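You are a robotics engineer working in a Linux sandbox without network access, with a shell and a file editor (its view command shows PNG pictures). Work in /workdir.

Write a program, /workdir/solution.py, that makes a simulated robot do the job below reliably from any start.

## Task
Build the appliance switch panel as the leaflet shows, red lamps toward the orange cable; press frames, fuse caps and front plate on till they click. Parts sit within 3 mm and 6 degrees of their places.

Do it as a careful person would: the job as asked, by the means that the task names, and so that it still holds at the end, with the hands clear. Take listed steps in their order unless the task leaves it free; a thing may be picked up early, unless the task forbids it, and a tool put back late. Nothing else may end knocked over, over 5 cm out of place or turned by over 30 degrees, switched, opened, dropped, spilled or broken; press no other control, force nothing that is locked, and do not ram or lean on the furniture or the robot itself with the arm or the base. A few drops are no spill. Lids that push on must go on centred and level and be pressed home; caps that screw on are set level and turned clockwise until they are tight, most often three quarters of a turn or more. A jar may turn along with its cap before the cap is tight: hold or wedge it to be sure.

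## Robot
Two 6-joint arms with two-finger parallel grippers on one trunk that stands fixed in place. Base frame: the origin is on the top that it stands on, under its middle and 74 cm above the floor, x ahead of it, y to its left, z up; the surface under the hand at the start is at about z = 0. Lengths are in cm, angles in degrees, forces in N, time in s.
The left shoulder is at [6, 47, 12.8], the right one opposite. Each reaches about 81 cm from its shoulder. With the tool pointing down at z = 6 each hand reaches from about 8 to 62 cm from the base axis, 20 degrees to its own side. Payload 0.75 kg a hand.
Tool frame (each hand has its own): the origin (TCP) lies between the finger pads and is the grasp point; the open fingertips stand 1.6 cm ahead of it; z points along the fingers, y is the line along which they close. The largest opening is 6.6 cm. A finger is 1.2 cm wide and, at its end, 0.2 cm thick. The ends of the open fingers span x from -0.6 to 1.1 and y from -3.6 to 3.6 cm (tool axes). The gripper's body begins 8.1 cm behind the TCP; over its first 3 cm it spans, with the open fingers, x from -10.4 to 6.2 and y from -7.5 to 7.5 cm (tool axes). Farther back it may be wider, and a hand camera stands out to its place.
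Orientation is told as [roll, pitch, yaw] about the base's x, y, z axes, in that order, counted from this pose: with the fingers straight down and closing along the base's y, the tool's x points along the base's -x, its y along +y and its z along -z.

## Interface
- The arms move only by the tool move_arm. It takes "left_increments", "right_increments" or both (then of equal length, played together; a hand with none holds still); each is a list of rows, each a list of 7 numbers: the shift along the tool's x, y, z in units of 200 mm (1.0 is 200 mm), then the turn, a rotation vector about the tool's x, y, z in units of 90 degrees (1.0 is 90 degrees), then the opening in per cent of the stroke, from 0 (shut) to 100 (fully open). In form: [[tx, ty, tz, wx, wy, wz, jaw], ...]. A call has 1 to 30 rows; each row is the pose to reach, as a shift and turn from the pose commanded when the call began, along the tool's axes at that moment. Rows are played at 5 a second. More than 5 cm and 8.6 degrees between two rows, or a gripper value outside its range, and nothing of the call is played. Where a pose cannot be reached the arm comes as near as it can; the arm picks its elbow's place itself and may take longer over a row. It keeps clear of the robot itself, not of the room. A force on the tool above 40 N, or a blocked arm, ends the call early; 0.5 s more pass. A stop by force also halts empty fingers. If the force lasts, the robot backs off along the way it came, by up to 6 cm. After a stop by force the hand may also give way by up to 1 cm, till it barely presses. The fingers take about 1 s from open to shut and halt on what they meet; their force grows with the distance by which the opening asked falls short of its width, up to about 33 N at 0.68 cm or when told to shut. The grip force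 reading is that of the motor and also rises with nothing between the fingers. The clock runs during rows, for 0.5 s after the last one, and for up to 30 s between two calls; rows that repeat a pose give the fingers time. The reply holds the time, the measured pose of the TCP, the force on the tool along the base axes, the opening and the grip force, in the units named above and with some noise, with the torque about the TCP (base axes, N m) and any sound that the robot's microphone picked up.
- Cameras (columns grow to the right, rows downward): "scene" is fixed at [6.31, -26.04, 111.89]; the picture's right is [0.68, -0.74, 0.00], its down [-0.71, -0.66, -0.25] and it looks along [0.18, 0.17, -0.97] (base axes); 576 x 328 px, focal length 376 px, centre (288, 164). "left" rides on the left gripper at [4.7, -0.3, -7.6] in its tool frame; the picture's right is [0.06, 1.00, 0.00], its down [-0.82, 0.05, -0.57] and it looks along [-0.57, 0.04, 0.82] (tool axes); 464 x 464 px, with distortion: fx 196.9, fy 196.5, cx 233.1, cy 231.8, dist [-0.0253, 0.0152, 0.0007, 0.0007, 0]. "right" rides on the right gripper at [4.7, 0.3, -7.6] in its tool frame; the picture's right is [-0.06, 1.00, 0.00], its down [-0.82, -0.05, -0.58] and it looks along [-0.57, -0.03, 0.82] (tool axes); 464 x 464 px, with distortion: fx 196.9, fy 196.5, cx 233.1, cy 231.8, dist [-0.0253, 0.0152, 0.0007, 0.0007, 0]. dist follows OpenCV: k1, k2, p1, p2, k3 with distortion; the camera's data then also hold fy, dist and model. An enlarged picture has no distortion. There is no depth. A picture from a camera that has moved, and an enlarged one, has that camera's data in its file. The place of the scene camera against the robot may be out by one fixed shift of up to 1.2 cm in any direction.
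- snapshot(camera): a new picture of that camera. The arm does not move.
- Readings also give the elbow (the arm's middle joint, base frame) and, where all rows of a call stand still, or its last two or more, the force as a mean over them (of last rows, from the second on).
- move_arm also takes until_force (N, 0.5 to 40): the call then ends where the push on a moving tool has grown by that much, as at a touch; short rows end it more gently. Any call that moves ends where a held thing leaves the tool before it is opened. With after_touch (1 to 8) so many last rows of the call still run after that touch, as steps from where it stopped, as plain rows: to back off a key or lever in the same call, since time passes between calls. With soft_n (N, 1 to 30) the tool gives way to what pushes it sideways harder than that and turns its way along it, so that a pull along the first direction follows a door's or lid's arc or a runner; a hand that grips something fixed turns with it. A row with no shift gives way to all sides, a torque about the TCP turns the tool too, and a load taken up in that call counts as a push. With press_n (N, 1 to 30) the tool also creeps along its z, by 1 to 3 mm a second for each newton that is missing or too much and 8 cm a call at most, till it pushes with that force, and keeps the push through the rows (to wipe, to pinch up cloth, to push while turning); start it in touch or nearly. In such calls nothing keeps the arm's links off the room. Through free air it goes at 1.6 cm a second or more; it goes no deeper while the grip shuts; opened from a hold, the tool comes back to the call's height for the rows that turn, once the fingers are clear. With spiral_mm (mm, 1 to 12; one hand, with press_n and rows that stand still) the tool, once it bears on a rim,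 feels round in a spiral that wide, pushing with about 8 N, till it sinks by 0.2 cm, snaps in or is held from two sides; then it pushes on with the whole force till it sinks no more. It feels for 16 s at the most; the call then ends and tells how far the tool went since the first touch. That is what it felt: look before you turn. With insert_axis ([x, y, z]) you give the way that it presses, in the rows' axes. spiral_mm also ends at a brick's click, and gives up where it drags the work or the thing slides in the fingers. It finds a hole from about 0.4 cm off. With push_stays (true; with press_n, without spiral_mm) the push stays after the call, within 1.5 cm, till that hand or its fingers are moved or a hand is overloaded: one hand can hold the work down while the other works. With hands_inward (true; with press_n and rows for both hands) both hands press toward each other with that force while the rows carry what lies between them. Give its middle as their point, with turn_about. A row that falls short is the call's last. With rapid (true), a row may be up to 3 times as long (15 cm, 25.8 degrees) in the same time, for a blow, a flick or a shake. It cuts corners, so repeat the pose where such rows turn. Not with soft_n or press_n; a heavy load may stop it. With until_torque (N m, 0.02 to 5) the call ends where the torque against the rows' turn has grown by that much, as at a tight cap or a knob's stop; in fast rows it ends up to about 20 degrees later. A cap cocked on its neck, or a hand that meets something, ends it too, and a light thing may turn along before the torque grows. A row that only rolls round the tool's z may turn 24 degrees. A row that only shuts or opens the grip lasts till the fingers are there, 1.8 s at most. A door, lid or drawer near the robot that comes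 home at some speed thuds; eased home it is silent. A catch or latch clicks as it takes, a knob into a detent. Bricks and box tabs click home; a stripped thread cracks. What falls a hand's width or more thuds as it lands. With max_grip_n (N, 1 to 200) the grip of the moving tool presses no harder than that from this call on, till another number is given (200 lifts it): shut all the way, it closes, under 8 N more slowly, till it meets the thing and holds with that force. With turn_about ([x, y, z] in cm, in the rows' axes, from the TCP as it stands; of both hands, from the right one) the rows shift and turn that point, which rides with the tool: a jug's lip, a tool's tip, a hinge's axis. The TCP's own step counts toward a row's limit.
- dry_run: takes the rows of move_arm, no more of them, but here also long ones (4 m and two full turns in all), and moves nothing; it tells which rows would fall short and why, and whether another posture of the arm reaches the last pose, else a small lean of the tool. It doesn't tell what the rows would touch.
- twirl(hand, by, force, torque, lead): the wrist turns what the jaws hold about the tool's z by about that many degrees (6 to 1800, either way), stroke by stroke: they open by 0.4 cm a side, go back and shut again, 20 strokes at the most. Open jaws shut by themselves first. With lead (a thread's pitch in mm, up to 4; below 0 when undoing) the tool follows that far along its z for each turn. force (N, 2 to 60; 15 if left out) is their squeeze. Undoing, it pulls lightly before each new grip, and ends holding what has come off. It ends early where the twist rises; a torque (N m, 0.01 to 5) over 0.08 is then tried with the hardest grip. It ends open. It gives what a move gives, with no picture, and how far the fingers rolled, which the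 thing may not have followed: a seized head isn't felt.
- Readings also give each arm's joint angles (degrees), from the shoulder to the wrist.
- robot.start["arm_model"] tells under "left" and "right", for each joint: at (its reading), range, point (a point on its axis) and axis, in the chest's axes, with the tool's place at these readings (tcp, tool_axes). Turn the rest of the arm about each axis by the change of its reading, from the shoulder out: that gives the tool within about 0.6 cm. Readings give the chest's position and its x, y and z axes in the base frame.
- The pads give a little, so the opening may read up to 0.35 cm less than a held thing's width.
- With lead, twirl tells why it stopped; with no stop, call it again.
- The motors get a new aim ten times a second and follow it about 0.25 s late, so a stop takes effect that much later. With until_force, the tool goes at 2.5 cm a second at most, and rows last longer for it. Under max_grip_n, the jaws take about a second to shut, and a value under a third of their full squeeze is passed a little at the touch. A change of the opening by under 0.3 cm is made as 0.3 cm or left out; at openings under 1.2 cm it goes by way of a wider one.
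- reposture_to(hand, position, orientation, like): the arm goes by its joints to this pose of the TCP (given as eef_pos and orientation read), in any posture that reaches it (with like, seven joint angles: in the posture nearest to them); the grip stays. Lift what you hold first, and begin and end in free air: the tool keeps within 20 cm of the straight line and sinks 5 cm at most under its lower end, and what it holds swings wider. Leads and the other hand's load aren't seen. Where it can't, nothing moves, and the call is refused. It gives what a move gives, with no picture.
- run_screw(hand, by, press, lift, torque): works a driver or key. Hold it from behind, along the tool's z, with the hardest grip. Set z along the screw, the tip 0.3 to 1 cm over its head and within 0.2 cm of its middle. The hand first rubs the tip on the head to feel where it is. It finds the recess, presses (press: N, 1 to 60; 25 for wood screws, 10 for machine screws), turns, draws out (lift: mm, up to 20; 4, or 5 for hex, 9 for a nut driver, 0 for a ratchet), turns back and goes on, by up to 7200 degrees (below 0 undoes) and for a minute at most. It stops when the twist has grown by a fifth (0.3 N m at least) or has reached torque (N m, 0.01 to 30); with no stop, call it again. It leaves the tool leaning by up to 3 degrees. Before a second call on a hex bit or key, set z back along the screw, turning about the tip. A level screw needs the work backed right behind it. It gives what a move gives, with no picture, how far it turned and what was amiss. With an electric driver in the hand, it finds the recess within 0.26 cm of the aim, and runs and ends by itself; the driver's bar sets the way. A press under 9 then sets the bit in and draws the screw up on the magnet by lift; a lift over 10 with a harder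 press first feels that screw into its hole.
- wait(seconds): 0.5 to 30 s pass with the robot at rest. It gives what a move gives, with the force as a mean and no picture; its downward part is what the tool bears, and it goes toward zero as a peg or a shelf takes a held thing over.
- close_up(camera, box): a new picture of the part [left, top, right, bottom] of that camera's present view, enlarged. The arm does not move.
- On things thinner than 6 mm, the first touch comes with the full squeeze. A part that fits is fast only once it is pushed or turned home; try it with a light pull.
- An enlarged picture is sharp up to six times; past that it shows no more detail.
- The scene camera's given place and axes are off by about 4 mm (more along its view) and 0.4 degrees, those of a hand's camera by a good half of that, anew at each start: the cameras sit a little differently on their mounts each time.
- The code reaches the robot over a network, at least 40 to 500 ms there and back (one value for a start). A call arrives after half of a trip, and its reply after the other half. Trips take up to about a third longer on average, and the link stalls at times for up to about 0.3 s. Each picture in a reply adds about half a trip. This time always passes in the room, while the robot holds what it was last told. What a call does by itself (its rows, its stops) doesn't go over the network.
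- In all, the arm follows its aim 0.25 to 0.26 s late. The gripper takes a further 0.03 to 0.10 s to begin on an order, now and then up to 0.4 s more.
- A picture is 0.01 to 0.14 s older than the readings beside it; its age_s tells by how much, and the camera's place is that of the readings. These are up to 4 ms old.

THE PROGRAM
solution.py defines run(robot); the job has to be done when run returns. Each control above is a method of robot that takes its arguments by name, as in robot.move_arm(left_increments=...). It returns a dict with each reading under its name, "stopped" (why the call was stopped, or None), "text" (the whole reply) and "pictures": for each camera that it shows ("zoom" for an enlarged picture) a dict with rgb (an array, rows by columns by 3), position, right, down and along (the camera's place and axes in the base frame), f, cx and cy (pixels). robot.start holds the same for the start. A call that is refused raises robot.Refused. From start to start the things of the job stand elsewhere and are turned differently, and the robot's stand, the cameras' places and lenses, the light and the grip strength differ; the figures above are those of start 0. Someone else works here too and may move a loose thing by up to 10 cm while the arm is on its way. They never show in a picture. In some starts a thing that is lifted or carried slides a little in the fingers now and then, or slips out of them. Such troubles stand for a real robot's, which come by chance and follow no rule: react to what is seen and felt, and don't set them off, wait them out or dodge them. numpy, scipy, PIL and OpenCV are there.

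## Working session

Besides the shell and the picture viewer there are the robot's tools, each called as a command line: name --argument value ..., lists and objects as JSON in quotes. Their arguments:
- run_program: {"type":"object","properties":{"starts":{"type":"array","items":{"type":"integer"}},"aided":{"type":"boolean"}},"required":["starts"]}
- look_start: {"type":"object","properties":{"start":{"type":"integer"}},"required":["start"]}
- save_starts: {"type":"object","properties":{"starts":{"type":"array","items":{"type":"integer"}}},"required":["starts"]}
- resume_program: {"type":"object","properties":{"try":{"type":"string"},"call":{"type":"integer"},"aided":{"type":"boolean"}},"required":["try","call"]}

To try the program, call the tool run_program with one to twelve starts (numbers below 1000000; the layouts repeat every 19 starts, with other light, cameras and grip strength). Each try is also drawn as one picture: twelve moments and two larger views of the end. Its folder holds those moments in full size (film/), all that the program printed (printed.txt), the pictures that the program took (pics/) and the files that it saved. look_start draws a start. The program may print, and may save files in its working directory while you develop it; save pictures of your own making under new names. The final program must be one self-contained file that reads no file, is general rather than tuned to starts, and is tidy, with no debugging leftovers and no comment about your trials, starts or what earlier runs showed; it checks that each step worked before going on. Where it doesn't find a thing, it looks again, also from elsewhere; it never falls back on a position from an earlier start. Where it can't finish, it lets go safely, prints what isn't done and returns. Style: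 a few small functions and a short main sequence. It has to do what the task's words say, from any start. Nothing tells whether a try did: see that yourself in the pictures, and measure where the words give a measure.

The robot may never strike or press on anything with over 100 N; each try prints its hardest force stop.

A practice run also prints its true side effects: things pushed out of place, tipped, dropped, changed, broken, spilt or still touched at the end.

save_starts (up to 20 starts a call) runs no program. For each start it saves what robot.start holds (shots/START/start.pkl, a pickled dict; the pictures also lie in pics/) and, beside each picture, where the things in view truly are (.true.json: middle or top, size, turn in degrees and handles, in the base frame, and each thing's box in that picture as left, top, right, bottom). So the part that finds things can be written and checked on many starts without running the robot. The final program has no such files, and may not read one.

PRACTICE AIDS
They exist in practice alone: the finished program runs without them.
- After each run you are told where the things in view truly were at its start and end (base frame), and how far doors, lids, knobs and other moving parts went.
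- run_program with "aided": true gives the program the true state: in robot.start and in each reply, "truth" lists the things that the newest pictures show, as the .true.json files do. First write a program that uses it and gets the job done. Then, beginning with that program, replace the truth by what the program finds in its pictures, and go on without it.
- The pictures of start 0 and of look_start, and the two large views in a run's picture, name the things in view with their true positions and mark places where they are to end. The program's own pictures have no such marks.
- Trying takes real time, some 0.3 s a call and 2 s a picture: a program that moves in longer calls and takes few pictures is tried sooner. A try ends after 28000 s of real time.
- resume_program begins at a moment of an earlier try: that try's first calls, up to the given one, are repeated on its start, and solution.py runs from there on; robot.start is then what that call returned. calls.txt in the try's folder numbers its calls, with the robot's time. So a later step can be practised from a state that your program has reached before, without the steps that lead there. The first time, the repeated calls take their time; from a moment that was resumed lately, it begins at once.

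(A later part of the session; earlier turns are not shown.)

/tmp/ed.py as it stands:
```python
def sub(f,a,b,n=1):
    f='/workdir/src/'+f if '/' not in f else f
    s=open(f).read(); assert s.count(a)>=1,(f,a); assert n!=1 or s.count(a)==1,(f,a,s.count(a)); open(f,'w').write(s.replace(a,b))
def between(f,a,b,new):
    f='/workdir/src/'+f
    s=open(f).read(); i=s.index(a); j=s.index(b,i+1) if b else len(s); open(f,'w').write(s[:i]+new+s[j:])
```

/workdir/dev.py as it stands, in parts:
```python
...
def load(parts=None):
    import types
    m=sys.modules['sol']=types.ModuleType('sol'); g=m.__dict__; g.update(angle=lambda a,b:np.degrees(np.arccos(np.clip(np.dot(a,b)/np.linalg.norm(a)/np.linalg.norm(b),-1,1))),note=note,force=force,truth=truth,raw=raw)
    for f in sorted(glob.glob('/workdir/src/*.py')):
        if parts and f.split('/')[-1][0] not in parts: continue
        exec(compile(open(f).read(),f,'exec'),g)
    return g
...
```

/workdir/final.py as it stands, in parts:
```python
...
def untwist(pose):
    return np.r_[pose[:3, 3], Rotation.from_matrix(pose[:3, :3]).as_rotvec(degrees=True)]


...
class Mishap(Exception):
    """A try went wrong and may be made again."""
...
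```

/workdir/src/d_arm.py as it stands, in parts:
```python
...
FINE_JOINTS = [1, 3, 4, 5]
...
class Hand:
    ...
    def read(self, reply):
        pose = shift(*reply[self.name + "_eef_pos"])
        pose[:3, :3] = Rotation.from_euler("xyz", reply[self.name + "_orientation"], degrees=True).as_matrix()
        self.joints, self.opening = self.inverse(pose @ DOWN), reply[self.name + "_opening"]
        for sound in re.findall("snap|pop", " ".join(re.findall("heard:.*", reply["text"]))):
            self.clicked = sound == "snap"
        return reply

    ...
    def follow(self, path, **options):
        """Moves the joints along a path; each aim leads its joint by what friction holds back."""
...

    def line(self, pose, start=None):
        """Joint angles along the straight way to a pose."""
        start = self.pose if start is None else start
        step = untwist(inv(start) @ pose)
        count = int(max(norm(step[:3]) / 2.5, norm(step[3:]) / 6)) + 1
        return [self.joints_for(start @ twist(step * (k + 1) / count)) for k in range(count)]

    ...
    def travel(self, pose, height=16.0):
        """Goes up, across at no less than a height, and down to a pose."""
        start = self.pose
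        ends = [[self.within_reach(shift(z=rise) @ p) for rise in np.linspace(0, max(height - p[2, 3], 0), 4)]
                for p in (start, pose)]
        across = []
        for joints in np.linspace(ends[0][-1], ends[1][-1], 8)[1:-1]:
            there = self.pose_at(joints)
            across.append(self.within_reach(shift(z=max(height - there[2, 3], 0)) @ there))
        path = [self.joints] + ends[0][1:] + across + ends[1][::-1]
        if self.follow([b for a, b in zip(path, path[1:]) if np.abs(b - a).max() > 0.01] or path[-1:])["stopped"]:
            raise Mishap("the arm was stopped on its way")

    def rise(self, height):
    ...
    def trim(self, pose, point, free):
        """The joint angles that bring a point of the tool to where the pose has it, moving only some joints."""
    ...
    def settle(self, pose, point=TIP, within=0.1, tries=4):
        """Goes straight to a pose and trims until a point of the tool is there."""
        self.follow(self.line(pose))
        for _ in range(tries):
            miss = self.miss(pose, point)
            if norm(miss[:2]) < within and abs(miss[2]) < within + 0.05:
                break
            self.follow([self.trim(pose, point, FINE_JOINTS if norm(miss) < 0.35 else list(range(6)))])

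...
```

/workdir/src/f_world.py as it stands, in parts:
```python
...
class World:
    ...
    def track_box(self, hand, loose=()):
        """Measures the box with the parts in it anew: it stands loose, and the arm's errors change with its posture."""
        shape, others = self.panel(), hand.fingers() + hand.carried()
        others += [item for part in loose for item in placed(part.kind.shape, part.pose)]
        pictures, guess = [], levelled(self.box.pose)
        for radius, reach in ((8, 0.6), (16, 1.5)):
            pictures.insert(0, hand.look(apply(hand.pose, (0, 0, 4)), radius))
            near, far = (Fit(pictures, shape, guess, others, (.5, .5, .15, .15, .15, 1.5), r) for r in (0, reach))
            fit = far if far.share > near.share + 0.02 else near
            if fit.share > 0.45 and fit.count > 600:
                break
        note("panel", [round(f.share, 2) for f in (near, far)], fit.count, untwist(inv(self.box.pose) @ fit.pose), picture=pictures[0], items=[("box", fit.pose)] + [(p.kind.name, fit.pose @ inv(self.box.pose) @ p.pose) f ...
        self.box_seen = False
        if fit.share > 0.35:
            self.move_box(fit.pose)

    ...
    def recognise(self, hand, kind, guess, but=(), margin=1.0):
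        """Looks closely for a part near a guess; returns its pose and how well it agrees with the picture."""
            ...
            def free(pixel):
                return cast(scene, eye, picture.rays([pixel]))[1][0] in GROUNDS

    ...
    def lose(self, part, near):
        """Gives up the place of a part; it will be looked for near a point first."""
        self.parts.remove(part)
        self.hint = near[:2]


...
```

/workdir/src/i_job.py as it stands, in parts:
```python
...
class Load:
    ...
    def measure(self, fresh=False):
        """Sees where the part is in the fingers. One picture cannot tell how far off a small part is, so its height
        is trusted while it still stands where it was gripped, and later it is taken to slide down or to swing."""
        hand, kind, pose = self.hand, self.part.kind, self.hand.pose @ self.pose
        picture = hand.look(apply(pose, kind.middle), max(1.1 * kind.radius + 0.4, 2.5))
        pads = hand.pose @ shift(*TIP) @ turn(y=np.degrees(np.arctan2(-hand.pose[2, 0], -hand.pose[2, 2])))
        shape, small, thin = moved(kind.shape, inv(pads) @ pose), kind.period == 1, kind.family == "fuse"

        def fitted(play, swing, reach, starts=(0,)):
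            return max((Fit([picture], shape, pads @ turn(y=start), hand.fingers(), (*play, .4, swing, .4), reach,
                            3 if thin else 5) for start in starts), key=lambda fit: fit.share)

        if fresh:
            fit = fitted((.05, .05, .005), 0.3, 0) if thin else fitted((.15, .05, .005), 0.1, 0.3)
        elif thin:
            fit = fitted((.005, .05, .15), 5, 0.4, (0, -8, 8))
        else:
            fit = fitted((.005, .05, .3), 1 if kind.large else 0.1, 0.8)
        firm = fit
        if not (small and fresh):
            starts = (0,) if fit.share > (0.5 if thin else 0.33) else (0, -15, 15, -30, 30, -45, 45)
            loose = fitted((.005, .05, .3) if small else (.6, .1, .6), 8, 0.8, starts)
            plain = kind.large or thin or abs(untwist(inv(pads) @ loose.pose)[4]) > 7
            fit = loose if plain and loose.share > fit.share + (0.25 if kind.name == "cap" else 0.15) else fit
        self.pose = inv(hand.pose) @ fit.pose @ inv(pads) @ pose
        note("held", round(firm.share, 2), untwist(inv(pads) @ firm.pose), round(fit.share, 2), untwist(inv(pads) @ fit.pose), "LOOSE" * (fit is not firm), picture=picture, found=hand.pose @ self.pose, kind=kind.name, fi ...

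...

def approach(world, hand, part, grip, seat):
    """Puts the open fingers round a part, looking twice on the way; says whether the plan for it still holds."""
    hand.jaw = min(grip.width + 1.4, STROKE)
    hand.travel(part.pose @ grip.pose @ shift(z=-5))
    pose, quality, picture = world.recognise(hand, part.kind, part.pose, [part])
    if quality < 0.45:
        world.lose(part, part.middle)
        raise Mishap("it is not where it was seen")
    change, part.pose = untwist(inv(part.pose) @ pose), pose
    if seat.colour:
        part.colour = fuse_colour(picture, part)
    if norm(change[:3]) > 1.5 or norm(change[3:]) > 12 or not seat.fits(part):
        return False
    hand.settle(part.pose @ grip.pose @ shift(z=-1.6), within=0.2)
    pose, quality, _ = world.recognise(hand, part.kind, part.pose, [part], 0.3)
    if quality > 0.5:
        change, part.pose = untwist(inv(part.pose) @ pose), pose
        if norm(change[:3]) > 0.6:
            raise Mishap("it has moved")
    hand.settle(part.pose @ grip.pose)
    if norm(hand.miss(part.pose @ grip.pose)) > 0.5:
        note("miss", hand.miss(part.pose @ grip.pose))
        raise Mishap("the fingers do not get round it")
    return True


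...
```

```bash
cd /workdir && cat src/c_vision.py src/e_spot.py; cat sm.sh; ls old runs | head -80
```

```text
# ---------------------------------------------------------------- fitting shapes to pictures

class Picture:
    """An undistorted picture and the pose of its camera."""

    def __init__(self, shot, pose, white=(1, 1, 1)):
        self.rgb = shot["rgb"] / np.float32(255 * np.asarray(white))
        self.f, self.centre, self.pose = shot["f"], np.array([shot["cx"], shot["cy"]]), pose
        self.size = np.array(self.rgb.shape[1::-1])
        self.soft, self.tints, self.maps = {}, None, {}

    def project(self, points):
        seen = apply(inv(self.pose), points)
        return self.f * seen[..., :2] / np.maximum(seen[..., 2:], 0.1) + self.centre

    def rays(self, pixels):
        pixels = np.asarray(pixels, float)
        flat = np.concatenate([(pixels - self.centre) / self.f, np.ones(pixels.shape[:-1] + (1,))], -1)
        return flat @ self.pose[:3, :3].T

    def on_level(self, pixels, z):
        rays = self.rays(pixels)
        return self.pose[:3, 3] + rays * ((z - self.pose[2, 3]) / rays[..., 2:])

    def holds(self, pixels, margin=0):
        return np.all((pixels >= margin) & (pixels <= self.size - margin), -1)

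    def colours(self, pixels, blur=0.8):
        if blur not in self.soft:
            self.soft[blur] = cv2.GaussianBlur(self.rgb, (0, 0), blur)
        at = (np.asarray(pixels) - 0.5).astype(np.float32)
        flat = at.reshape(-1, at.shape[-2] if at.ndim > 2 else 1, 2)
        got = cv2.remap(self.soft[blur], flat[..., 0], flat[..., 1], cv2.INTER_LINEAR, borderMode=cv2.BORDER_REPLICATE)
        return got.reshape(at.shape[:-1] + (3,))

    def paint(self, name):
        """How well each pixel agrees with a paint, from 0 to 1."""
        if self.tints is None:
            red, green, blue = cv2.split(cv2.GaussianBlur(self.rgb, (0, 0), 1) + 0.03)
            self.tints = (red + green + blue) / 3 - 0.03, np.log(red / green), np.log(blue / green)
        if name not in self.maps:
            (shade, a, b), (dark, bright, hue_a, hue_b, stray) = self.tints, PAINTS[name]
            full = np.clip((a * hue_a + b * hue_b) / (hue_a ** 2 + hue_b ** 2 + 1e-6), 0.5, 1.1)
            self.maps[name] = (np.clip(2 * shade / dark - 1, 0, 1) * np.clip(1 + (bright - shade) / 0.2, 0, 1) *
                               np.exp(-((a - full * hue_a) ** 2 + (b - full * hue_b) ** 2) / (2 * stray ** 2)))
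        return self.maps[name]

    def most(self, name, point, radius):
        """The best agreement with a paint within a radius of a point."""
        (x, y), span = self.project(point), radius * self.f / norm(point - self.pose[:3, 3])
        top, bottom, left, right = np.clip([y - span, y + span + 1, x - span, x + span + 1], 0, None).astype(int)
        return float(self.paint(name)[top:bottom, left:right].max(initial=0))


def cast(scene, eye, rays):
    """Follows rays into (solid, pose) pairs: depth, number of the solid (-1: none) and face normal."""
    depth, which, normal = np.full(len(rays), 1e4), np.full(len(rays), -1), np.zeros((len(rays), 3))
    unit = rays / norm(rays, axis=1)[:, None]
    for number, (solid, pose) in enumerate(scene):
        corners = apply(pose, solid.points) - eye
        middle = corners.mean(0)
        near = np.flatnonzero(middle @ middle - (unit @ middle) ** 2 <= ((corners - middle) ** 2).sum(1).max())
        facing = solid.planes[:, :3] @ pose[:3, :3].T
        slope = rays[near] @ facing.T
        reach = -(facing @ (eye - pose[:3, 3]) + solid.planes[:, 3]) / np.where(slope == 0, 1e-9, slope)
        entry = np.where(slope < 0, reach, -1e9)
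        enter, leave = entry.max(1), np.where(slope >= 0, reach, 1e9).min(1)
        hit = (enter < leave) & (enter > 0) & (enter < depth[near])
        depth[near[hit]], which[near[hit]], normal[near[hit]] = enter[hit], number, facing[entry[hit].argmax(1)]
    return depth, which, normal


def placed(shape, pose):
    return [(solid, pose) for solid in shape]


def outline(picture, shape, pose, others=(), step=5.0):
    """Points on the edges of a shape that the picture shows, their tangents, and which side is brighter."""
    edges = np.concatenate([solid.edges for solid in shape])
    ends = picture.project(apply(pose, edges))
    lengths = np.minimum(norm(ends[:, 1] - ends[:, 0], axis=1), 1500)
    marks = np.arange(step / 2, lengths.sum(), step)
    on = np.searchsorted(np.cumsum(lengths), marks)
    share = (np.cumsum(lengths)[on] - marks) / lengths[on]
    tangents = edges[on, 1] - edges[on, 0]
    points = edges[on, 0] + tangents * share[:, None]
    tangents = tangents / norm(tangents, axis=1)[:, None]
    inside = picture.holds(picture.project(apply(pose, points)), 5)
    points, tangents = points[inside], tangents[inside]
    pixels, across = edge_pixels(picture, pose, points, tangents)
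    scene = placed(shape, pose) + list(others)
    offsets = np.array([0, -1.2, 1.2, -5, 5])[:, None, None] * across
    depth, which, normal = (a.reshape(5, len(points), *a.shape[1:]) for a in
                            cast(scene, picture.pose[:3, 3], picture.rays(pixels + offsets).reshape(-1, 3)))
    own = apply(inv(picture.pose) @ pose, points)[:, 2]
    hidden = (depth[0] < own - 0.06) | ((which[3:] >= len(shape)) & (depth[3:] < own - 0.5)).any(0)
    paints = [solid.paint for solid, _ in scene] + ["any"]
    kind = np.array([paints.index(p) for p in paints])[which]
    crease = (normal[1] * normal[2]).sum(1) < 0.85
    border = (kind[1] != kind[2]) | (np.abs(depth[1] - depth[2]) > 0.35)
    mine = ((which[1:3] >= 0) & (which[1:3] < len(shape))).any(0)
    shade = np.array([PAINTS[p][:2] for p in paints])[which]
    shade = shade * np.where((which >= 0) & (normal[..., 2] < 0.6), 0.6, 1)[..., None] ** [1, 0.3]
    side = np.where(shade[2, :, 0] > 0.8 * shade[1, :, 1], 1, np.where(shade[1, :, 0] > 0.8 * shade[2, :, 1], -1, 0))
    side = np.where(kind[1] == kind[2], 0, side)
    weight = np.where(kind[1] == kind[2], np.where(shade[1, :, 1] < 0.3, 0.0, 0.4), 1.0)
    keep = ~hidden & mine & (crease | border) & (weight > 0)
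    return points[keep], tangents[keep], side[keep], weight[keep]


def edge_pixels(picture, pose, points, tangents):
    pixels = picture.project(apply(pose, points))
    along = picture.project(apply(pose, points + 0.01 * tangents)) - pixels
    along /= norm(along, axis=-1)[..., None] + 1e-12
    return pixels, along[..., ::-1] * [1, -1]


def contrast(picture, pixels, across, side, offsets, blur):
    """How much of an edge of the expected kind lies at each offset from each point."""
    along = across[:, None, ::-1] * [1, -1]
    line = pixels[:, None] + offsets[None, :, None] * across[:, None]
    change = sum(picture.colours(line + k * along + blur * across[:, None], blur) -
                 picture.colours(line + k * along - blur * across[:, None], blur) for k in (-1.5, 1.5)) / 2
    light = change.mean(-1)
    tint = norm(change - light[..., None], axis=-1)
    return np.where(side[:, None] * light < -0.005, 0.3 * tint, np.hypot(light, 1.2 * tint))


def slopes_of(picture, pose, points, pixels, across):
    """How many pixels each edge point moves across its edge for each of the six ways to change a pose."""
    moved = np.array([picture.project(apply(pose @ nudge, points)) for nudge in NUDGES])
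    return ((moved - pixels) * across).sum(-1).T / 1e-3


def slide(picture, pose, edges, reach):
    """The pose shifted, by up to a reach along each of its axes, so that the most edges lie on edges."""
    points, tangents, side, weight = (column[::len(edges[0]) // 500 + 1] for column in edges)
    pixels, across = edge_pixels(picture, pose, points, tangents)
    slopes = slopes_of(picture, pose, points, pixels, across)[:, :3] * reach
    _, spans, ways = np.linalg.svd(slopes * np.sqrt(2 / len(points)), full_matrices=False)
    step = max(1.0, spans[0] / 20)
    ticks = [np.arange(-int(span / step), int(span / step) + 1) * step / (span + 1e-6) for span in spans]
    moves = np.stack(np.meshgrid(*ticks), -1).reshape(-1, 3) @ ways
    moves = moves[norm(moves, axis=1) < 1.1]
    seen = contrast(picture, pixels, across, side, np.arange(-50, 51) * step, round(0.8 * step, 1))
    seen = weight[:, None] * seen / (seen + 0.08)
    votes = np.take_along_axis(seen, np.clip(np.rint(slopes @ moves.T / step).astype(int) + 50, 0, 100), 1).sum(0)
    return pose @ shift(*moves[np.argmax(votes * (1 - 0.05 * (moves ** 2).sum(1)))] * reach)


def matches(picture, pose, edges, window):
    """For each edge point: its pixel, its normal, the offset of the edge that is seen, and a weight."""
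    points, tangents, side, weight = edges
    pixels, across = edge_pixels(picture, pose, points, tangents)
    step = max(0.5, window / 10)
    offsets = np.arange(-np.ceil(window / step) - 1, np.ceil(window / step) + 2) * step
    seen = contrast(picture, pixels, across, side, offsets, 0.8 if window < 6 else 1.2)
    before, at, after = seen[:, :-2], seen[:, 1:-1], seen[:, 2:]
    peaks = np.where((at >= before) & (at > after), at * np.exp(-(offsets[1:-1] / window) ** 2), 0)
    best = peaks.argmax(1)[:, None]
    before, at, after, peak = (np.take_along_axis(a, best, 1)[:, 0] for a in (before, at, after, peaks))
    found = offsets[best[:, 0] + 1] + step * 0.5 * (after - before) / np.maximum(2 * at - before - after, 1e-6)
    return pixels, across, found, weight * (peak > 0.008) * at ** 2 / (at ** 2 + 0.04 ** 2)


class Fit:
    """The pose of a shape refined on its edges in some pictures.

    spread is how far the guess may be out along and about the shape's own axes, reach how far to search.
    The result has the pose, the share of the edges that were seen, and the doubt that is left in each axis."""

    def __init__(self, pictures, shape, guess, others=(), spread=(1, 1, 1, 5, 5, 5), reach=0.0, step=5.0):
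        self.pose, self.share, self.count, self.doubt = guess, 0.0, 0, np.array(spread, float)
        prior = np.diag(1 / np.square(self.doubt))
        for rounds, windows in enumerate(((14, 11, 9), (7, 5, 4), (3, 2.5, 2, 2))[0 if reach else 1:]):
            views = [(p, outline(p, shape, self.pose, others, step)) for p in pictures]
            views = [view for view in views if len(view[1][0]) >= 8]
            if not views:
                return
            if reach and not rounds:
                self.pose = slide(views[0][0], self.pose, views[0][1], reach * self.doubt[:3] / self.doubt[:3].max())
                windows = windows * (max(spread[3:]) > 3)
            for window in windows:
                self.improve(views, window, guess, prior)

    def improve(self, views, window, guess, prior):
        slopes, gaps, weights, wanted = [], [], [], 0
        for picture, edges in views:
            pixels, across, found, weight = matches(picture, self.pose, edges, window)
            slopes.append(slopes_of(picture, self.pose, edges[0], pixels, across))
            gaps.append(found)
            weights.append(weight)
            wanted += edges[3].sum()
        slopes, gaps, weights = np.concatenate(slopes), np.concatenate(gaps), np.concatenate(weights)
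        change, off = np.zeros(6), untwist(inv(guess) @ self.pose)
        for scale in (0.8, 0.5, 0.35, 0.35):
            trust = weights / (1 + ((gaps - slopes @ change) / (scale * window)) ** 2) ** 2
            pull = slopes.T * trust / (0.6 * window) ** 2
            change = np.linalg.solve(pull @ slopes + prior, pull @ gaps - prior @ off)
        self.pose = self.pose @ twist(change)
        self.share = weights[np.abs(gaps - slopes @ change) < 1.3].sum() / wanted
        self.count, self.doubt = len(gaps), np.sqrt(np.diag(inv(pull @ slopes + prior)))


NUDGES = [twist(v) for v in np.eye(6) * 1e-3]
# ---------------------------------------------------------------- spotting parts by their paints

class Kind:
    """A sort of part: its shape, the paint to look for, the ways it can lie and the turns that leave it alike."""

    def __init__(self, name, shape, keys, rests, period=360, stand=0.0, foils=()):
        self.name, self.shape, self.keys, self.period = name, shape, keys, period
        self.family, self.stand = name.replace("racked ", ""), stand
        self.corners = np.concatenate([solid.points for solid in shape])
        self.middle = (self.corners.min(0) + self.corners.max(0)) / 2
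        self.radius = norm(self.corners - self.middle, axis=1).max()
        self.rests = [shift(z=stand - apply(rest, self.corners)[:, 2].min()) @ rest for rest in rests]
        self.large = self.radius > 5
        self.paints = sorted(({solid.paint for solid in shape} | set(foils)) - {"brass"})
        self.stencils = {}

    def alike(self, pose, step=None):
        """The poses in which the part looks the same."""
        return [pose @ turn(z=yaw) for yaw in range(0, 360, max(self.period, step or 1))]

    def nearest(self, pose, to):
        """Of the poses that look the same, the one nearest to another."""
        return pose @ turn(z=self.period * round(heading(inv(pose) @ to) / self.period))

    def rested(self, picture, pose, others):
        """A pose that is nearly one of the ways to lie is fitted again as exactly that: pictures tell tilt poorly."""
        up = max((pose[:3, :3] @ rest[2, :3] for rest in self.rests), key=lambda up: up[2])
        if up[2] < 0.99 or self.period == 1:
            return pose
        middle = shift(*apply(pose, self.middle))
        level = turn(*np.degrees(np.cross(up, (0, 0, 1)))) @ inv(middle) @ pose
        return Fit([picture], moved(self.shape, level), middle, others, (.3, .3, .3, .05, .05, 3), 0.4).pose @ level

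    def stencil(self, pose, eye):
        """Points on and around the part as seen from about there, with a column for each paint."""
        toward = apply(inv(pose), eye) - self.middle
        key = tuple(np.rint(4 * toward / norm(toward)))
        if key not in self.stencils:
            back = np.array(key) / norm(key)
            across = np.linalg.svd([back])[2][1:]
            eye, ticks = self.middle + 10 * self.radius * back, np.linspace(-1.3, 1.3, 35) * self.radius
            rays = self.middle - eye + np.stack(np.meshgrid(ticks, ticks), -1).reshape(-1, 2) @ across
            depth, which, _ = cast(placed(self.shape, np.eye(4)), eye, rays)
            away, nearest = distance_transform_edt(which.reshape(35, 35) < 0, return_indices=True)
            points = eye + rays * depth.reshape(35, 35)[tuple(nearest)].reshape(-1, 1)
            paints = np.array([solid.paint for solid in self.shape] + [""])[which]
            keep = away.ravel() < 3.7
            self.stencils[key] = points[keep], (paints[keep, None] == self.paints).astype(np.float32)
        return self.stencils[key]


class Spotter:
    """Compares stencils of one kind of part with a picture in which such a part is about so far away."""

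    def __init__(self, picture, kind, distance):
        self.picture, self.kind, self.eye = picture, kind, picture.pose[:3, 3]
        self.size = kind.radius * picture.f / distance
        self.zoom = min(1.0, 28 / self.size)
        self.maps = np.dstack([cv2.resize(picture.paint(name), None, fx=self.zoom, fy=self.zoom,
                                          interpolation=cv2.INTER_AREA) for name in kind.paints])
        self.weights = np.array([WEIGHTS.get(name, 1.0) for name in kind.paints], np.float32)

    def agreement(self, pixels, marks):
        """The correlation between a stencil's paints and those seen at each of some sets of pixels."""
        height, width, _ = self.maps.shape
        at = (pixels * self.zoom).astype(int)
        seen = self.maps[np.clip(at[..., 1], 0, height - 1), np.clip(at[..., 0], 0, width - 1)] * self.weights
        seen, marks = seen - seen.mean(-2, keepdims=True), (marks - marks.mean(0)) * self.weights
        power = (marks ** 2).sum() + 1e-6
        return (seen * marks).sum((-1, -2)) / np.sqrt(power * ((seen ** 2).sum((-1, -2)) + 0.03 * power))

    def score(self, pose):
        points, marks = self.kind.stencil(pose, self.eye)
        return self.agreement(self.picture.project(apply(pose, points)), marks)

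    def leads(self):
        """Pixels worth a try, each with the paint that it would be the middle of."""
        found, size = [], self.size * self.zoom
        for key in self.kind.keys:
            paint = self.maps[..., self.kind.paints.index(key)]
            if self.kind.large:
                near = cv2.blur(paint, (int(1.5 * size),) * 2)[::int(0.6 * size), ::int(0.6 * size)]
                found += [(key, at[::-1] * int(0.6 * size)) for at in np.argwhere((near > 0.12) & (near < 0.85))]
                continue
            width = size * (0.45 if len(self.kind.paints) == 1 else 0.15 if key == "red" else 0.3)
            raised = cv2.GaussianBlur(paint, (0, 0), width) - cv2.GaussianBlur(paint, (0, 0), 2 * width)
            peaks = np.argwhere((raised == cv2.dilate(raised, np.ones((int(size / 2) | 1,) * 2))) & (raised > 0.04))
            found += [(key, at[::-1]) for at in peaks[np.argsort(-raised[tuple(peaks.T)])[:int(24 / self.kind.radius)]]]
        return [(key, (at + 0.5) / self.zoom) for key, at in found]

    def guesses(self, key, pixel, level):
        """The best score and pose of each way of lying, for a part with a paint centred near a pixel."""
        kind, picture, found = self.kind, self.picture, []
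        ticks = np.linspace(-.25, .25, 6 if kind.large else 5) * self.size
        steps = np.stack(np.meshgrid(ticks, ticks), -1).reshape(-1, 2)
        foot, column = picture.on_level(pixel, level + 1), kind.paints.index(key)
        for rest in kind.rests:
            best = (0, None)
            for yaw in range(0, kind.period if rest[2, 2] > 0.9 else 360, 15):
                pose = shift(*foot[:2], level) @ turn(z=yaw) @ rest
                points, marks = kind.stencil(pose, self.eye)
                points = apply(pose, points)
                middle = np.average(points, 0, marks[:, column] + 1e-6)
                pixels = picture.project(points[::2] + picture.on_level(pixel, middle[2]) - middle)
                scores = self.agreement(pixels + steps[:, None], marks[::2])
                if scores.max() > best[0]:
                    there = picture.on_level(pixel + steps[scores.argmax()], middle[2])
                    best = scores.max(), shift(*there - middle) @ pose
            found.append(best)
        return [guess for guess in found if guess[0] > 0.3]

    def polish(self, pose):
        """Climbs to the best score nearby; returns it with its pose."""
        ray = apply(pose, self.kind.middle) - self.eye
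        stride, rise = 0.08 * self.kind.radius, 0.7 * self.kind.large
        tilt = 8 if len(self.kind.rests) > 2 else 0
        moves = np.array([(stride, 0, 0, 0, 0, 0), (0, stride, 0, 0, 0, 0), (*ray * rise / ray[2], 0, 0, 0),
                          (0, 0, 0, tilt, 0, 0), (0, 0, 0, 0, tilt, 0), (0, 0, 0, 0, 0, 6)])
        moves = np.r_[np.zeros((1, 6)), moves[moves.any(1)], -moves[moves.any(1)]]
        for scale in (1, 0.5, 0.25):
            points, marks = self.kind.stencil(pose, self.eye)
            nudges = np.array([twist(move * scale) for move in moves])
            for _ in range(6):
                centre = shift(*apply(pose, self.kind.middle))
                poses = centre @ nudges @ inv(centre) @ pose
                pixels = self.picture.project(points @ poses[:, :3, :3].transpose(0, 2, 1) + poses[:, None, :3, 3])
                scores = self.agreement(pixels, marks) - 0.002 * moves.any(1)
                pose = poses[scores.argmax()]
                if scores.argmax() == 0:
                    break
        return scores.max(), pose

    def best(self, level_at, wanted, most):
        """Scores and poses of the likeliest parts, among the pixels that are wanted."""
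        guesses = [guess for key, pixel in self.leads() if wanted(pixel)
                   for guess in self.guesses(key, pixel, level_at(pixel))]
        guesses.sort(key=lambda guess: -guess[0])
        return sorted((self.polish(pose) for _, pose in guesses[:most]), key=lambda guess: -guess[0])


WEIGHTS = dict(red=2.0, orange=1.5, blue=1.4, green=1.4, yellow=1.4, black=0.8)
UPRIGHT = [np.eye(4)]
TUMBLED = UPRIGHT + [turn(x=86), turn(x=-86), turn(y=76), turn(y=-76)]
KINDS = {kind.name: kind for kind in (
    Kind("box", BOX, ["white"], UPRIGHT),
    Kind("plate", PLATE, ["steel"], UPRIGHT, 180, 2),
    Kind("frame", FRAME, ["grey"], UPRIGHT, 180, 0.8),
    *(Kind(paint + " switch", switch(paint), [paint], TUMBLED) for paint in ("blue", "green", "yellow")),
    Kind("black switch", switch("black"), ["black", "red"], TUMBLED, foils=("blue", "green", "yellow")),
    Kind("fuse module", HOLDER, ["white"], TUMBLED, 180),
    Kind("cap", CAP, ["black"], UPRIGHT, 1),
    Kind("racked fuse", RACKED_FUSE, ["steel"], UPRIGHT, 1, 1.2),
    Kind("fuse", FUSE, ["steel"], [turn(x=90)], 1))}
for r in runs/$1_*; do echo "== ${r#runs/} $(grep -c '^PLAN' $r/log.txt) plans"; awk '/^PLAN/{p=$0} /^(MISHAP|STUCK|CRASH|DONE|click False|miss )|LOOSE|AWAY|heard: (pop|thud)|stopped.*force/{print substr(p,6,34) " | " substr($0,1,150)} /^missing \[.+\]/' $r/log.txt | sed 's/  */ /g'; done
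old:
final_029.py
src026

runs:
002_start1
003_start0
004_start1
005_start1
006_start5
007_start10
007_start12
007_start3
007_start4
008_start15
009_start0
009_start1
009_start10
009_start5
010_start0
010_start1
011_start2
011_start3
012_start4
012_start5
012_start6
012_start7
013_start2
013_start7
014_start0
014_start1
014_start2
014_start3
014_start4
014_start5
014_start6
014_start7
014_start8
014_start9
015_start0
016_start1
017_start0
017_start10
017_start11
017_start12
017_start13
017_start2
017_start3
017_start4
017_start6
017_start7
017_start8
017_start9
018_start4
019_start1
020_start1
021_start1
022_start1
023_start1
024_start1
025_start1
025_start14
025_start16
025_start17
026_start0
026_start10
026_start12
026_start13
026_start15
026_start18
026_start2
026_start3
026_start4
026_start5
026_start7
026_start9
027_start19
027_start20
027_start21
027_start22
```

```bash
cd /workdir && python3 - <<'E'
import glob,re
import numpy as np
from collections import defaultdict
q=defaultdict(list)
for f in sorted(glob.glob('runs/03[0-3]_*/log.txt')):
    L=open(f).read().split('\n')
    for i,l in enumerate(L):
        if l.startswith('PLAN'):
            rec=[]
            for m in L[i+1:i+30]:
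                if m.startswith(('PLAN','shut','MISHAP')): 
                    end=m; break
                if m.startswith('recognise'): rec.append(m)
            if len(rec)>=2:
                k=re.match(r'recognise ([a-z ]+)',rec[1]).group(1).strip()
                v=float(re.findall(r'-?\d\.\d\d -?\d\.\d\d',rec[1].split(']')[-1])[-1].split()[0])
                q[k].append(v)
                if v<0.4: print(f,rec[1][:100],'|',end[:60])
for k,v in q.items(): print(k,len(v),np.round(np.percentile(v,[0,2,10,50]),2))
E
cat dev.py | head -120
```

```text
runs/033_start48/log.txt recognise yellow switch [24.98 21.42  2.58] 86 150 0.35 0.35 #91 | shut 3.11 [ 0.01 -0.02 -0.1 ]
runs/033_start61/log.txt recognise green switch [14.61 17.    1.35] 86 120 0.39 0.39 #71 | shut 3.09 [-0.05 -0.07  0.07]
runs/033_start61/log.txt recognise cap [ 28.43 -19.51   2.  ] 0 0 -0.44 -0.44 #213 | shut 0.0 [-0.07  0.06 -0.06]
runs/033_start66/log.txt recognise black switch [13.79 16.88  1.9 ] 0 73 -0.41 -0.41 #77 | shut 0.0 [-0.09 -0.09  0.16]
frame 48 [0.74 0.74 0.76 0.8 ]
blue switch 24 [0.59 0.61 0.64 0.68]
green switch 28 [0.39 0.47 0.58 0.71]
black switch 35 [-0.41  0.19  0.53  0.67]
yellow switch 41 [0.35 0.4  0.54 0.71]
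fuse module 92 [0.52 0.54 0.6  0.69]
racked fuse 92 [0.63 0.65 0.68 0.73]
cap 93 [-0.44  0.5   0.57  0.65]
plate 27 [0.43 0.45 0.52 0.64]
import sys, glob, json, pickle, time
import cv2, numpy as np
np.set_printoptions(precision=2,suppress=True,linewidth=200)
def load(parts=None):
    import types
    m=sys.modules['sol']=types.ModuleType('sol'); g=m.__dict__; g.update(angle=lambda a,b:np.degrees(np.arccos(np.clip(np.dot(a,b)/np.linalg.norm(a)/np.linalg.norm(b),-1,1))),note=note,force=force,truth=truth,raw=raw)
    for f in sorted(glob.glob('/workdir/src/*.py')):
        if parts and f.split('/')[-1][0] not in parts: continue
        exec(compile(open(f).read(),f,'exec'),g)
    return g
def shot(path):
    j=json.load(open(path[:-4]+'.json')); j['rgb']=cv2.imread(path)[:,:,::-1].copy()
    return j
def campose(j):
    M=np.eye(4); R=np.array([j['right'],j['down'],j['along']]).T
    u,_,vt=np.linalg.svd(R); M[:3,:3]=u@vt; M[:3,3]=j['position']; return M
def draw(g,pic,items,others=(),scale=1,step=5):
    im=np.ascontiguousarray(np.clip(pic.rgb[:,:,::-1]*255,0,255).astype(np.uint8))
    if scale!=1: im=cv2.resize(im,None,fx=scale,fy=scale,interpolation=cv2.INTER_CUBIC)
    for shape,pose in items:
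        e=g['outline'](pic,shape,pose,others,step)
        if not len(e[0]): continue
        px,ac,found,w=g['matches'](pic,pose,e,2)
        for p,f,ww in zip(px,found,w):
            c=(0,255,0) if abs(f)<1.3 and ww>0.1 else (0,0,255)
            cv2.circle(im,tuple(np.rint((p*scale-0.5)*16).astype(int).tolist()),16,c,-1,cv2.LINE_AA,4)
    return im

NOTES=[]
def note(*a,**k):
    """dev log: text to log.txt, pictures to notes/"""
    import os
    txt=' '.join(str(np.round(x,2)) if isinstance(x,(np.ndarray,np.floating,float)) else str(x) for x in a)
    if 'picture' in k:
        p=k.pop('picture'); os.makedirs('notes',exist_ok=True); n=len(os.listdir('notes'))
        k.update(jpg=cv2.imencode('.png',np.clip(p.rgb*255+.5,0,255).astype(np.uint8))[1],f=p.f,cx=p.centre[0],cy=p.centre[1],pose=p.pose,text=txt)
        pickle.dump(k,open(f'notes/{n:03d}.pkl','wb')); txt+=f' #{n}'
    open('log.txt','a').write(txt+'\n')
def getnote(g,run,n):
    k=pickle.load(open(f'{run}/notes/{n:03d}.pkl','rb')); k['rgb']=cv2.imdecode(k['jpg'],1)
    return g['Picture'](k,k['pose']),k

def raw(hand,r): open('raw.txt','a').write(json.dumps([hand.name,list(hand.aim),list(hand.joints),r.get(hand.name+'_mean force',r[hand.name+'_contact_force']),r[hand.name+'_wrist_torque']])+'\n')
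def force(hand): return np.array(hand.robot.last[hand.name+'_contact_force'])
def truth(hand,point,r=3):
    T=hand.robot.truth or []; out=[]
    for t in T:
        at=t.get('centre',t.get('middle',t.get('top')))
        if at is not None and np.linalg.norm(np.array(at)-point)<r: out.append((t["name"][:11],at,t.get("yaw"),t.get("tilt")))
    return out
class Spy:
    """dev: counts calls and keeps the last reply"""
    def __init__(s,robot,n=0): s.robot=robot; s.n=n; s.start=robot.start; s.Refused=robot.Refused; s.last=None; s.truth=None
    def __getattr__(s,name):
        f=getattr(s.robot,name)
        def call(**k):
            r=f(**k); s.n+=1; s.truth=r.get('truth',s.truth)
            if name!='close_up':
                s.last=r; open('all.txt','a').write(json.dumps([s.n,name,{a:(b[-1] if a.endswith('ments') else b) for a,b in k.items()},r['text']])+'\n')
                if r.get('stopped') or 'heard' in r['text'] or 'press_n' in k or 'reach' in r['text'] or name=='reposture_to' and 0: note(f'  [{s.n}]',name,'spiral' if 'press_n' in k else '',r['time'],'|',' / '.join(l for l in r['text'].split('\n') if not l.startswith(('left_','right_','chest','time','left joints','right joints')))[:260])
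            return r
        return call
class _P(pickle.Pickler):
    def persistent_id(s,o):
        if isinstance(o,Spy): return ('robot',)
        if type(o).__name__=='Kind': return ('kind',o.name)
def save(w,name,extra=None):
    spy=w.hands[0].robot
    _P(open(name+'.pkl','wb')).dump((spy.n,w,extra)); note('saved',name,'at call',spy.n,'t',spy.last and spy.last['time'],'cpu',round(time.process_time()))
def restore(g,robot,path):
    spy=Spy(robot)
    class U(pickle.Unpickler):
        def persistent_load(s,p): return spy if p[0]=='robot' else g['KINDS'][p[1]]
    spy.n,w,extra=U(open(path,'rb')).load(); spy.last=robot.start
    return w,extra
```

```bash
cd /workdir && grep -c "reach" runs/03[0-3]_*/log.txt | grep -v ":0"; grep -h "reach" runs/03[0-3]_*/log.txt | cut -c1-260 | head -20; grep -n -B6 -A3 "reach" runs/033_start65/log.txt | cut -c1-200 | head -40
```

```text
runs/030_start48/log.txt:1
runs/030_start51/log.txt:1
runs/031_start48/log.txt:9
runs/033_start65/log.txt:10
  [407] move_arm  679.5 | right hand out of reach, approached as far as the arm can: row 3 (row 3: joint 2 at its end (1 is at the shoulder); short by 3.9 cm and 5.0 degrees) / stops so far: 1, the hardest at 40 N / stopped in row 3 (right hand): the force on 
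STUCK plate at x 0, y 0 in the box no part for it could be found and reached
  [278] move_arm  460.7 | right hand out of reach, approached as far as the arm can: row 20 (row 20: the arm would meet the robot's body; short by 0.9 cm and 1.0 degrees)
  [279] move_arm  461.7 | right hand out of reach, approached as far as the arm can: row 1 (row 1: the arm would meet the robot's body; short by 3.1 cm and 0.0 degrees)
  [282] move_arm  465.9 | right hand out of reach, approached as far as the arm can: row 2 (row 2: the arm would meet the robot's body; short by 0.5 cm and 0.0 degrees)
  [283] move_arm  466.9 | right hand out of reach, approached as far as the arm can: row 1 (row 1: the arm would meet the robot's body; short by 0.8 cm and 1.0 degrees)
  [284] move_arm  467.9 | right hand out of reach, approached as far as the arm can: row 1 (row 1: the arm would meet the robot's body; short by 0.9 cm and 1.0 degrees)
  [285] move_arm  468.8 | right hand out of reach, approached as far as the arm can: row 1 (row 1: the arm would meet the robot's body; short by 0.8 cm and 1.0 degrees)
  [296] move_arm  486.2 | right hand out of reach, approached as far as the arm can: row 3 (row 3: the arm is stretched; short by 0.7 cm and 0.0 degrees)
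  [298] move_arm  487.6 | right hand out of reach, approached as far as the arm can: row 1 (row 1: the arm is stretched; short by 2.2 cm and 2.0 degrees)
  [309] move_arm  508.3 | right hand out of reach, approached as far as the arm can: row 1 (row 1: joint 5 at its end (1 is at the shoulder); short by 0.4 cm and 1.0 degrees)
  [216] move_arm  284.4 | left hand out of reach, approached as far as the arm can: row 2 (row 2: the arm would meet the robot's body; short by 2.4 cm and 0.0 degrees)
  [217] move_arm  285.2 | left hand out of reach, approached as far as the arm can: row 1 (row 1: the arm would meet the robot's body; short by 2.6 cm and 1.0 degrees)
  [218] move_arm  285.9 | left hand out of reach, approached as far as the arm can: row 1 (row 1: the arm would meet the robot's body; short by 2.7 cm and 1.0 degrees)
  [219] move_arm  286.7 | left hand out of reach, approached as far as the arm can: row 1 (row 1: the arm would meet the robot's body; short by 2.4 cm and 1.0 degrees)
  [220] move_arm  287.5 | left hand out of reach, approached as far as the arm can: row 1 (row 1: the arm would meet the robot's body; short by 2.5 cm and 1.0 degrees)
  [222] move_arm  288.9 | left hand out of reach, approached as far as the arm can: row 1 (row 1: the arm would meet the robot's body; short by 2.1 cm and 0.0 degrees)
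  [223] move_arm  289.6 | left hand out of reach, approached as far as the arm can: row 1 (row 1: the arm would meet the robot's body; short by 2.1 cm and 1.0 degrees)
  [224] move_arm  290.4 | left hand out of reach, approached as far as the arm can: row 1 (row 1: the arm would meet the robot's body; short by 2.2 cm and 1.0 degrees)
  [225] move_arm  291.2 | left hand out of reach, approached as far as the arm can: row 1 (row 1: the arm would meet the robot's body; short by 2.1 cm and 1.0 degrees)
142-panel [np.float64(0.53), np.float64(0.52)] 1419 [ 0.01  0.03  0.01 -0.08 -0.02  0.05] #71
143-seated green switch 0.65 [-0.03  0.04 -0.    0.01 -0.02  0.03] 0.69 [-0.03 -0.13  0.01 -2.43 -0.05  0.04]  #72
144-   truth [36.55  2.71  7.03] []
145-saved s4 at call 212 t 274.5 cpu 31
146-PLAN black switch at x 3, y -1.27 in the box [16.15 27.43  2.4 ] left 36 3.17 5.58 True [ 3.   -1.27 -1.55]
147-recognise black switch [16.09 27.1   1.35] 86 -101 0.72 0.72 #73
148:  [216] move_arm  284.4 | left hand out of reach, approached as far as the arm can: row 2 (row 2: the arm would meet the robot's body; short by 2.4 cm and 0.0 degrees)
149:  [217] move_arm  285.2 | left hand out of reach, approached as far as the arm can: row 1 (row 1: the arm would meet the robot's body; short by 2.6 cm and 1.0 degrees)
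150:  [218] move_arm  285.9 | left hand out of reach, approached as far as the arm can: row 1 (row 1: the arm would meet the robot's body; short by 2.7 cm and 1.0 degrees)
151:  [219] move_arm  286.7 | left hand out of reach, approached as far as the arm can: row 1 (row 1: the arm would meet the robot's body; short by 2.4 cm and 1.0 degrees)
152:  [220] move_arm  287.5 | left hand out of reach, approached as far as the arm can: row 1 (row 1: the arm would meet the robot's body; short by 2.5 cm and 1.0 degrees)
153-recognise black switch [16.09 27.07  1.34] 86 -101 0.66 0.66 #74
154:  [222] move_arm  288.9 | left hand out of reach, approached as far as the arm can: row 1 (row 1: the arm would meet the robot's body; short by 2.1 cm and 0.0 degrees)
155:  [223] move_arm  289.6 | left hand out of reach, approached as far as the arm can: row 1 (row 1: the arm would meet the robot's body; short by 2.1 cm and 1.0 degrees)
156:  [224] move_arm  290.4 | left hand out of reach, approached as far as the arm can: row 1 (row 1: the arm would meet the robot's body; short by 2.2 cm and 1.0 degrees)
157:  [225] move_arm  291.2 | left hand out of reach, approached as far as the arm can: row 1 (row 1: the arm would meet the robot's body; short by 2.1 cm and 1.0 degrees)
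158:  [226] move_arm  292.0 | left hand out of reach, approached as far as the arm can: row 1 (row 1: the arm would meet the robot's body; short by 2.2 cm and 1.0 degrees)
159-miss [-2.7   0.83  2.94]
160-MISHAP the fingers do not get round it
161-PLAN black switch at x 3, y -1.27 in the box [16.09 27.07  1.34] left 42 3.17 7.0 False [24.  16.   1.2]
```

```bash
cd /workdir && cp -r src old/src033 && python3 - <<'E'
exec(open('/tmp/ed.py').read())
sub('d_arm.py','''        if self.follow([b for a, b in zip(path, path[1:]) if np.abs(b - a).max() > 0.01] or path[-1:])["stopped"]:
            raise Mishap("the arm was stopped on its way")
''','''        self.go([b for a, b in zip(path, path[1:]) if np.abs(b - a).max() > 0.01] or path[-1:])
''')
sub('d_arm.py','''    def line(self, pose, start=None):
        """Joint angles along the straight way to a pose."""
        start = self.pose if start is None else start
        step = untwist(inv(start) @ pose)
''','''    def go(self, path):
        """Follows a path that should be free."""
        if self.follow(path)["stopped"]:
            raise Mishap("the arm was stopped on its way")

    def line(self, pose):
        """Joint angles along the straight way to a pose."""
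        start = self.pose
        step = untwist(inv(start) @ pose)
''')
sub('d_arm.py','''        self.follow(self.line(pose))
        for _ in range(tries):''','''        self.go(self.line(pose))
        for _ in range(tries):''')
sub('d_arm.py','''            self.follow([self.trim(pose, point, FINE_JOINTS if norm(miss) < 0.35 else list(range(6)))])''','''            self.go([self.trim(pose, point, FINE_JOINTS if norm(miss) < 0.35 else list(range(6)))])''')
sub('f_world.py','''        self.box_seen = False
        if fit.share > 0.35:
''','''        self.box_seen = False
        if fit.share > (0.24 if hand.load and hand.load.part.kind.name == "plate" else 0.35):
''')
sub('i_job.py','''        if not (small and fresh):
''','''        if kind.large or not fresh:
''')
sub('i_job.py','''    pose, quality, picture = world.recognise(hand, part.kind, part.pose, [part])
    if quality < 0.45:
        world.lose(part, part.middle)
        raise Mishap("it is not where it was seen")
''','''    pose, _, picture = look_again(world, hand, part, 1.0, 0.45)
''')
sub('i_job.py','''    pose, quality, _ = world.recognise(hand, part.kind, part.pose, [part], 0.3)
''','''    pose, quality, _ = look_again(world, hand, part, 0.3, 0.1)
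''')
sub('i_job.py','''def approach(world, hand, part, grip, seat):''','''def look_again(world, hand, part, margin, least):
    """Looks for a part within a margin of its place, and gives that place up if too little of it is seen there."""
    pose, quality, picture = world.recognise(hand, part.kind, part.pose, [part], margin)
    if quality < least:
        world.lose(part, part.middle)
        raise Mishap("it is not where it was seen")
    return pose, quality, picture


def approach(world, hand, part, grip, seat):''')
E
grep -n "line(" src/*.py | grep -v outline; grep -n "\*\*options" src/*.py; grep -n "follow(" src/*.py; grep -n "foot" src/i_job.py
```

```text
src/d_arm.py:126:    def line(self, pose):
src/d_arm.py:154:        self.follow(self.line(shift(z=height) @ self.pose))
src/d_arm.py:173:        self.go(self.line(pose))
src/i_job.py:110:    hand.follow(hand.line(load.tool_for(pose, -0.15)))
src/i_job.py:137:            hand.follow(hand.line(load.tool_for(pose, seat.drop - 0.15)))
src/d_arm.py:84:    def send(self, aims, **options):
src/d_arm.py:97:            reply = self.read(self.robot.move_arm(**options))
src/d_arm.py:106:    def follow(self, path, **options):
src/d_arm.py:115:        reply = self.send(aims[:-1] + [aims[-1] + WIGGLE, aims[-1], aims[-1]], **options)
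src/d_arm.py:106:    def follow(self, path, **options):
src/d_arm.py:123:        if self.follow(path)["stopped"]:
src/d_arm.py:154:        self.follow(self.line(shift(z=height) @ self.pose))
src/i_job.py:110:    hand.follow(hand.line(load.tool_for(pose, -0.15)))
src/i_job.py:134:        hand.follow([hand.trim(load.tool_for(pose, seat.entry - 0.6), foot, FINE_JOINTS)])
src/i_job.py:137:            hand.follow(hand.line(load.tool_for(pose, seat.drop - 0.15)))
src/i_job.py:201:    hand.follow([hand.trim(tool, corner, FINE_JOINTS)])
133:        pose, foot = aim_at(world, hand, target, seat.entry + 0.3, 0.06 if thin else 0.08), load.pose[:3, 3]
134:        hand.follow([hand.trim(load.tool_for(pose, seat.entry - 0.6), foot, FINE_JOINTS)])
135:        note("peck", hand.miss(load.tool_for(pose), foot), force(hand))
138:            note("down", hand.miss(load.tool_for(pose), foot), force(hand))
142:            note("felt", hand.miss(load.tool_for(pose), foot), force(hand))
```

```bash
cd /workdir && grep -h "LOOSE" runs/03[0-3]_*/log.txt | cut -c1-200 | head -60; echo; grep -A1 -h "^shut" runs/03[0-3]_*/log.txt | grep LOOSE
```

```text
held 0.5 [ 0.02  0.05  0.2   0.13  1.89 -0.1 ] 0.76 [-0.01  0.01  0.81 -0.02 -4.61 -0.09] LOOSE #73
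held 0.38 [-0.04 -0.02  0.01  0.36  0.26  0.13] 0.69 [-0.14 -0.02  0.06  0.17 -3.38 -0.32] LOOSE #97
held 0.34 [-0.1   0.01  0.    0.07 -0.01  0.37] 0.52 [ 0.12  0.05 -0.36  0.27 -9.06  0.26] LOOSE #86
held 0.41 [ 0.01  0.    0.    0.09 -0.15 -0.05] 0.61 [ 0.03  0.   -0.03  0.17 -2.17 -0.03] LOOSE #81
held 0.45 [ 0.   -0.    0.01  0.18 -0.18 -0.03] 0.61 [-0.03 -0.11  0.39 -0.04 -0.08 -0.05] LOOSE #99
held 0.54 [-0.13  0.01  0.    0.5  -0.56 -0.42] 0.74 [ 0.09 -0.01 -0.64  0.35 -6.24 -0.48] LOOSE #202
held 0.38 [ 0.   -0.02  0.1   0.53 -0.48  0.08] 0.56 [-0.06 -0.03  0.22  0.15  0.31  0.04] LOOSE #65
held 0.51 [-0.12  0.02  0.    0.27 -0.57  0.04] 0.69 [ 0.07 -0.03 -0.56  0.35 -5.37  0.07] LOOSE #209
held 0.44 [ 0.    0.02  0.26  0.25 -2.09  0.58] 0.88 [ 0.08  0.03  0.37 -1.26 -3.46 -0.28] LOOSE #211
held 0.39 [-0.    0.    0.01 -0.08 -0.7   0.01] 0.56 [-0.11  0.05  0.26 -0.18  8.64 -0.07] LOOSE #80
held 0.42 [ 0.    0.    0.    0.14  0.54 -0.01] 0.73 [ 0.    0.02  0.03 -0.18  5.36  0.03] LOOSE #202
held 0.37 [0.01 0.   0.   0.1  0.03 0.25] 0.56 [ 0.03  0.01 -0.07  0.02 -2.86  0.25] LOOSE #79
held 0.52 [ 0.   -0.02  0.01  0.15  0.16 -0.51] 0.88 [ 0.21 -0.02 -0.16 -0.83  3.47 -0.33] LOOSE #210
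held 0.31 [ 0.01  0.02  0.1  -0.06 -1.86  0.16] 0.83 [ 0.15  0.01  0.2  -0.04  4.99  0.29] LOOSE #75
held 0.38 [-0.02  0.03 -0.    0.13  0.1  -0.12] 0.55 [ 0.02  0.03 -0.07  0.37 -3.09 -0.07] LOOSE #75
held 0.43 [-0.02 -0.01 -0.    0.07  0.26  0.15] 0.58 [-0.06 -0.01  0.12  0.07  0.39  0.14] LOOSE #134
held 0.36 [ 0.03  0.02  0.    0.38  0.04 -0.26] 0.55 [ 0.07  0.03 -0.1   0.2  -3.62 -0.22] LOOSE #2
held 0.36 [ 0.   -0.01  0.22  0.23 -0.02 -0.24] 0.57 [0.07 0.   0.12 0.33 1.67 0.15] LOOSE #4
held 0.38 [0.   0.02 0.18 0.28 7.68 0.06] 0.61 [ 0.06  0.02  0.22 -0.14 13.45 -0.  ] LOOSE #157
held 0.35 [ 0.    0.01 -0.   -0.02  0.   -0.01] 0.64 [ 0.   -0.    0.08 -0.03  8.25  0.02] LOOSE #179
held 0.33 [0.02 0.   0.   0.05 0.   0.02] 0.52 [  0.12   0.01  -0.18   0.11 -14.83  -0.01] LOOSE #77
held 0.34 [ 0.   -0.01 -0.    0.05  0.    0.01] 0.66 [ 0.    0.02  0.06 -0.09  9.44 -0.02] LOOSE #230
held 0.25 [ 0.02 -0.03 -0.14 -0.08 -9.43  0.  ] 0.43 [ -0.27   0.02   0.47   0.06 -30.04   0.03] LOOSE #168
held 0.33 [ 0.02 -0.05  0.16 -0.04 15.02 -0.01] 0.8 [-0.18 -0.03 -0.31 -0.05 31.25 -0.03] LOOSE #169
held 0.38 [ 0.   -0.01  0.2  -0.21  8.43 -0.06] 0.58 [ 0.08  0.01  0.29 -0.06 16.68 -0.05] LOOSE #149
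held 0.25 [ 0.03  0.04 -0.2   0.04 -3.96  0.01] 0.43 [ 0.09  0.03  0.15 -0.32 25.15  0.03] LOOSE #173
held 0.29 [ 0.    0.01  0.    0.01  0.   -0.04] 0.63 [-0.04  0.    0.14 -0.05  7.76  0.01] LOOSE #191

held 0.38 [-0.04 -0.02  0.01  0.36  0.26  0.13] 0.69 [-0.14 -0.02  0.06  0.17 -3.38 -0.32] LOOSE #97
held 0.34 [-0.1   0.01  0.    0.07 -0.01  0.37] 0.52 [ 0.12  0.05 -0.36  0.27 -9.06  0.26] LOOSE #86
held 0.41 [ 0.01  0.    0.    0.09 -0.15 -0.05] 0.61 [ 0.03  0.   -0.03  0.17 -2.17 -0.03] LOOSE #81
held 0.54 [-0.13  0.01  0.    0.5  -0.56 -0.42] 0.74 [ 0.09 -0.01 -0.64  0.35 -6.24 -0.48] LOOSE #202
held 0.51 [-0.12  0.02  0.    0.27 -0.57  0.04] 0.69 [ 0.07 -0.03 -0.56  0.35 -5.37  0.07] LOOSE #209
held 0.37 [0.01 0.   0.   0.1  0.03 0.25] 0.56 [ 0.03  0.01 -0.07  0.02 -2.86  0.25] LOOSE #79
held 0.38 [-0.02  0.03 -0.    0.13  0.1  -0.12] 0.55 [ 0.02  0.03 -0.07  0.37 -3.09 -0.07] LOOSE #75
held 0.43 [-0.02 -0.01 -0.    0.07  0.26  0.15] 0.58 [-0.06 -0.01  0.12  0.07  0.39  0.14] LOOSE #134
held 0.36 [ 0.03  0.02  0.    0.38  0.04 -0.26] 0.55 [ 0.07  0.03 -0.1   0.2  -3.62 -0.22] LOOSE #2
held 0.33 [0.02 0.   0.   0.05 0.   0.02] 0.52 [  0.12   0.01  -0.18   0.11 -14.83  -0.01] LOOSE #77
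```

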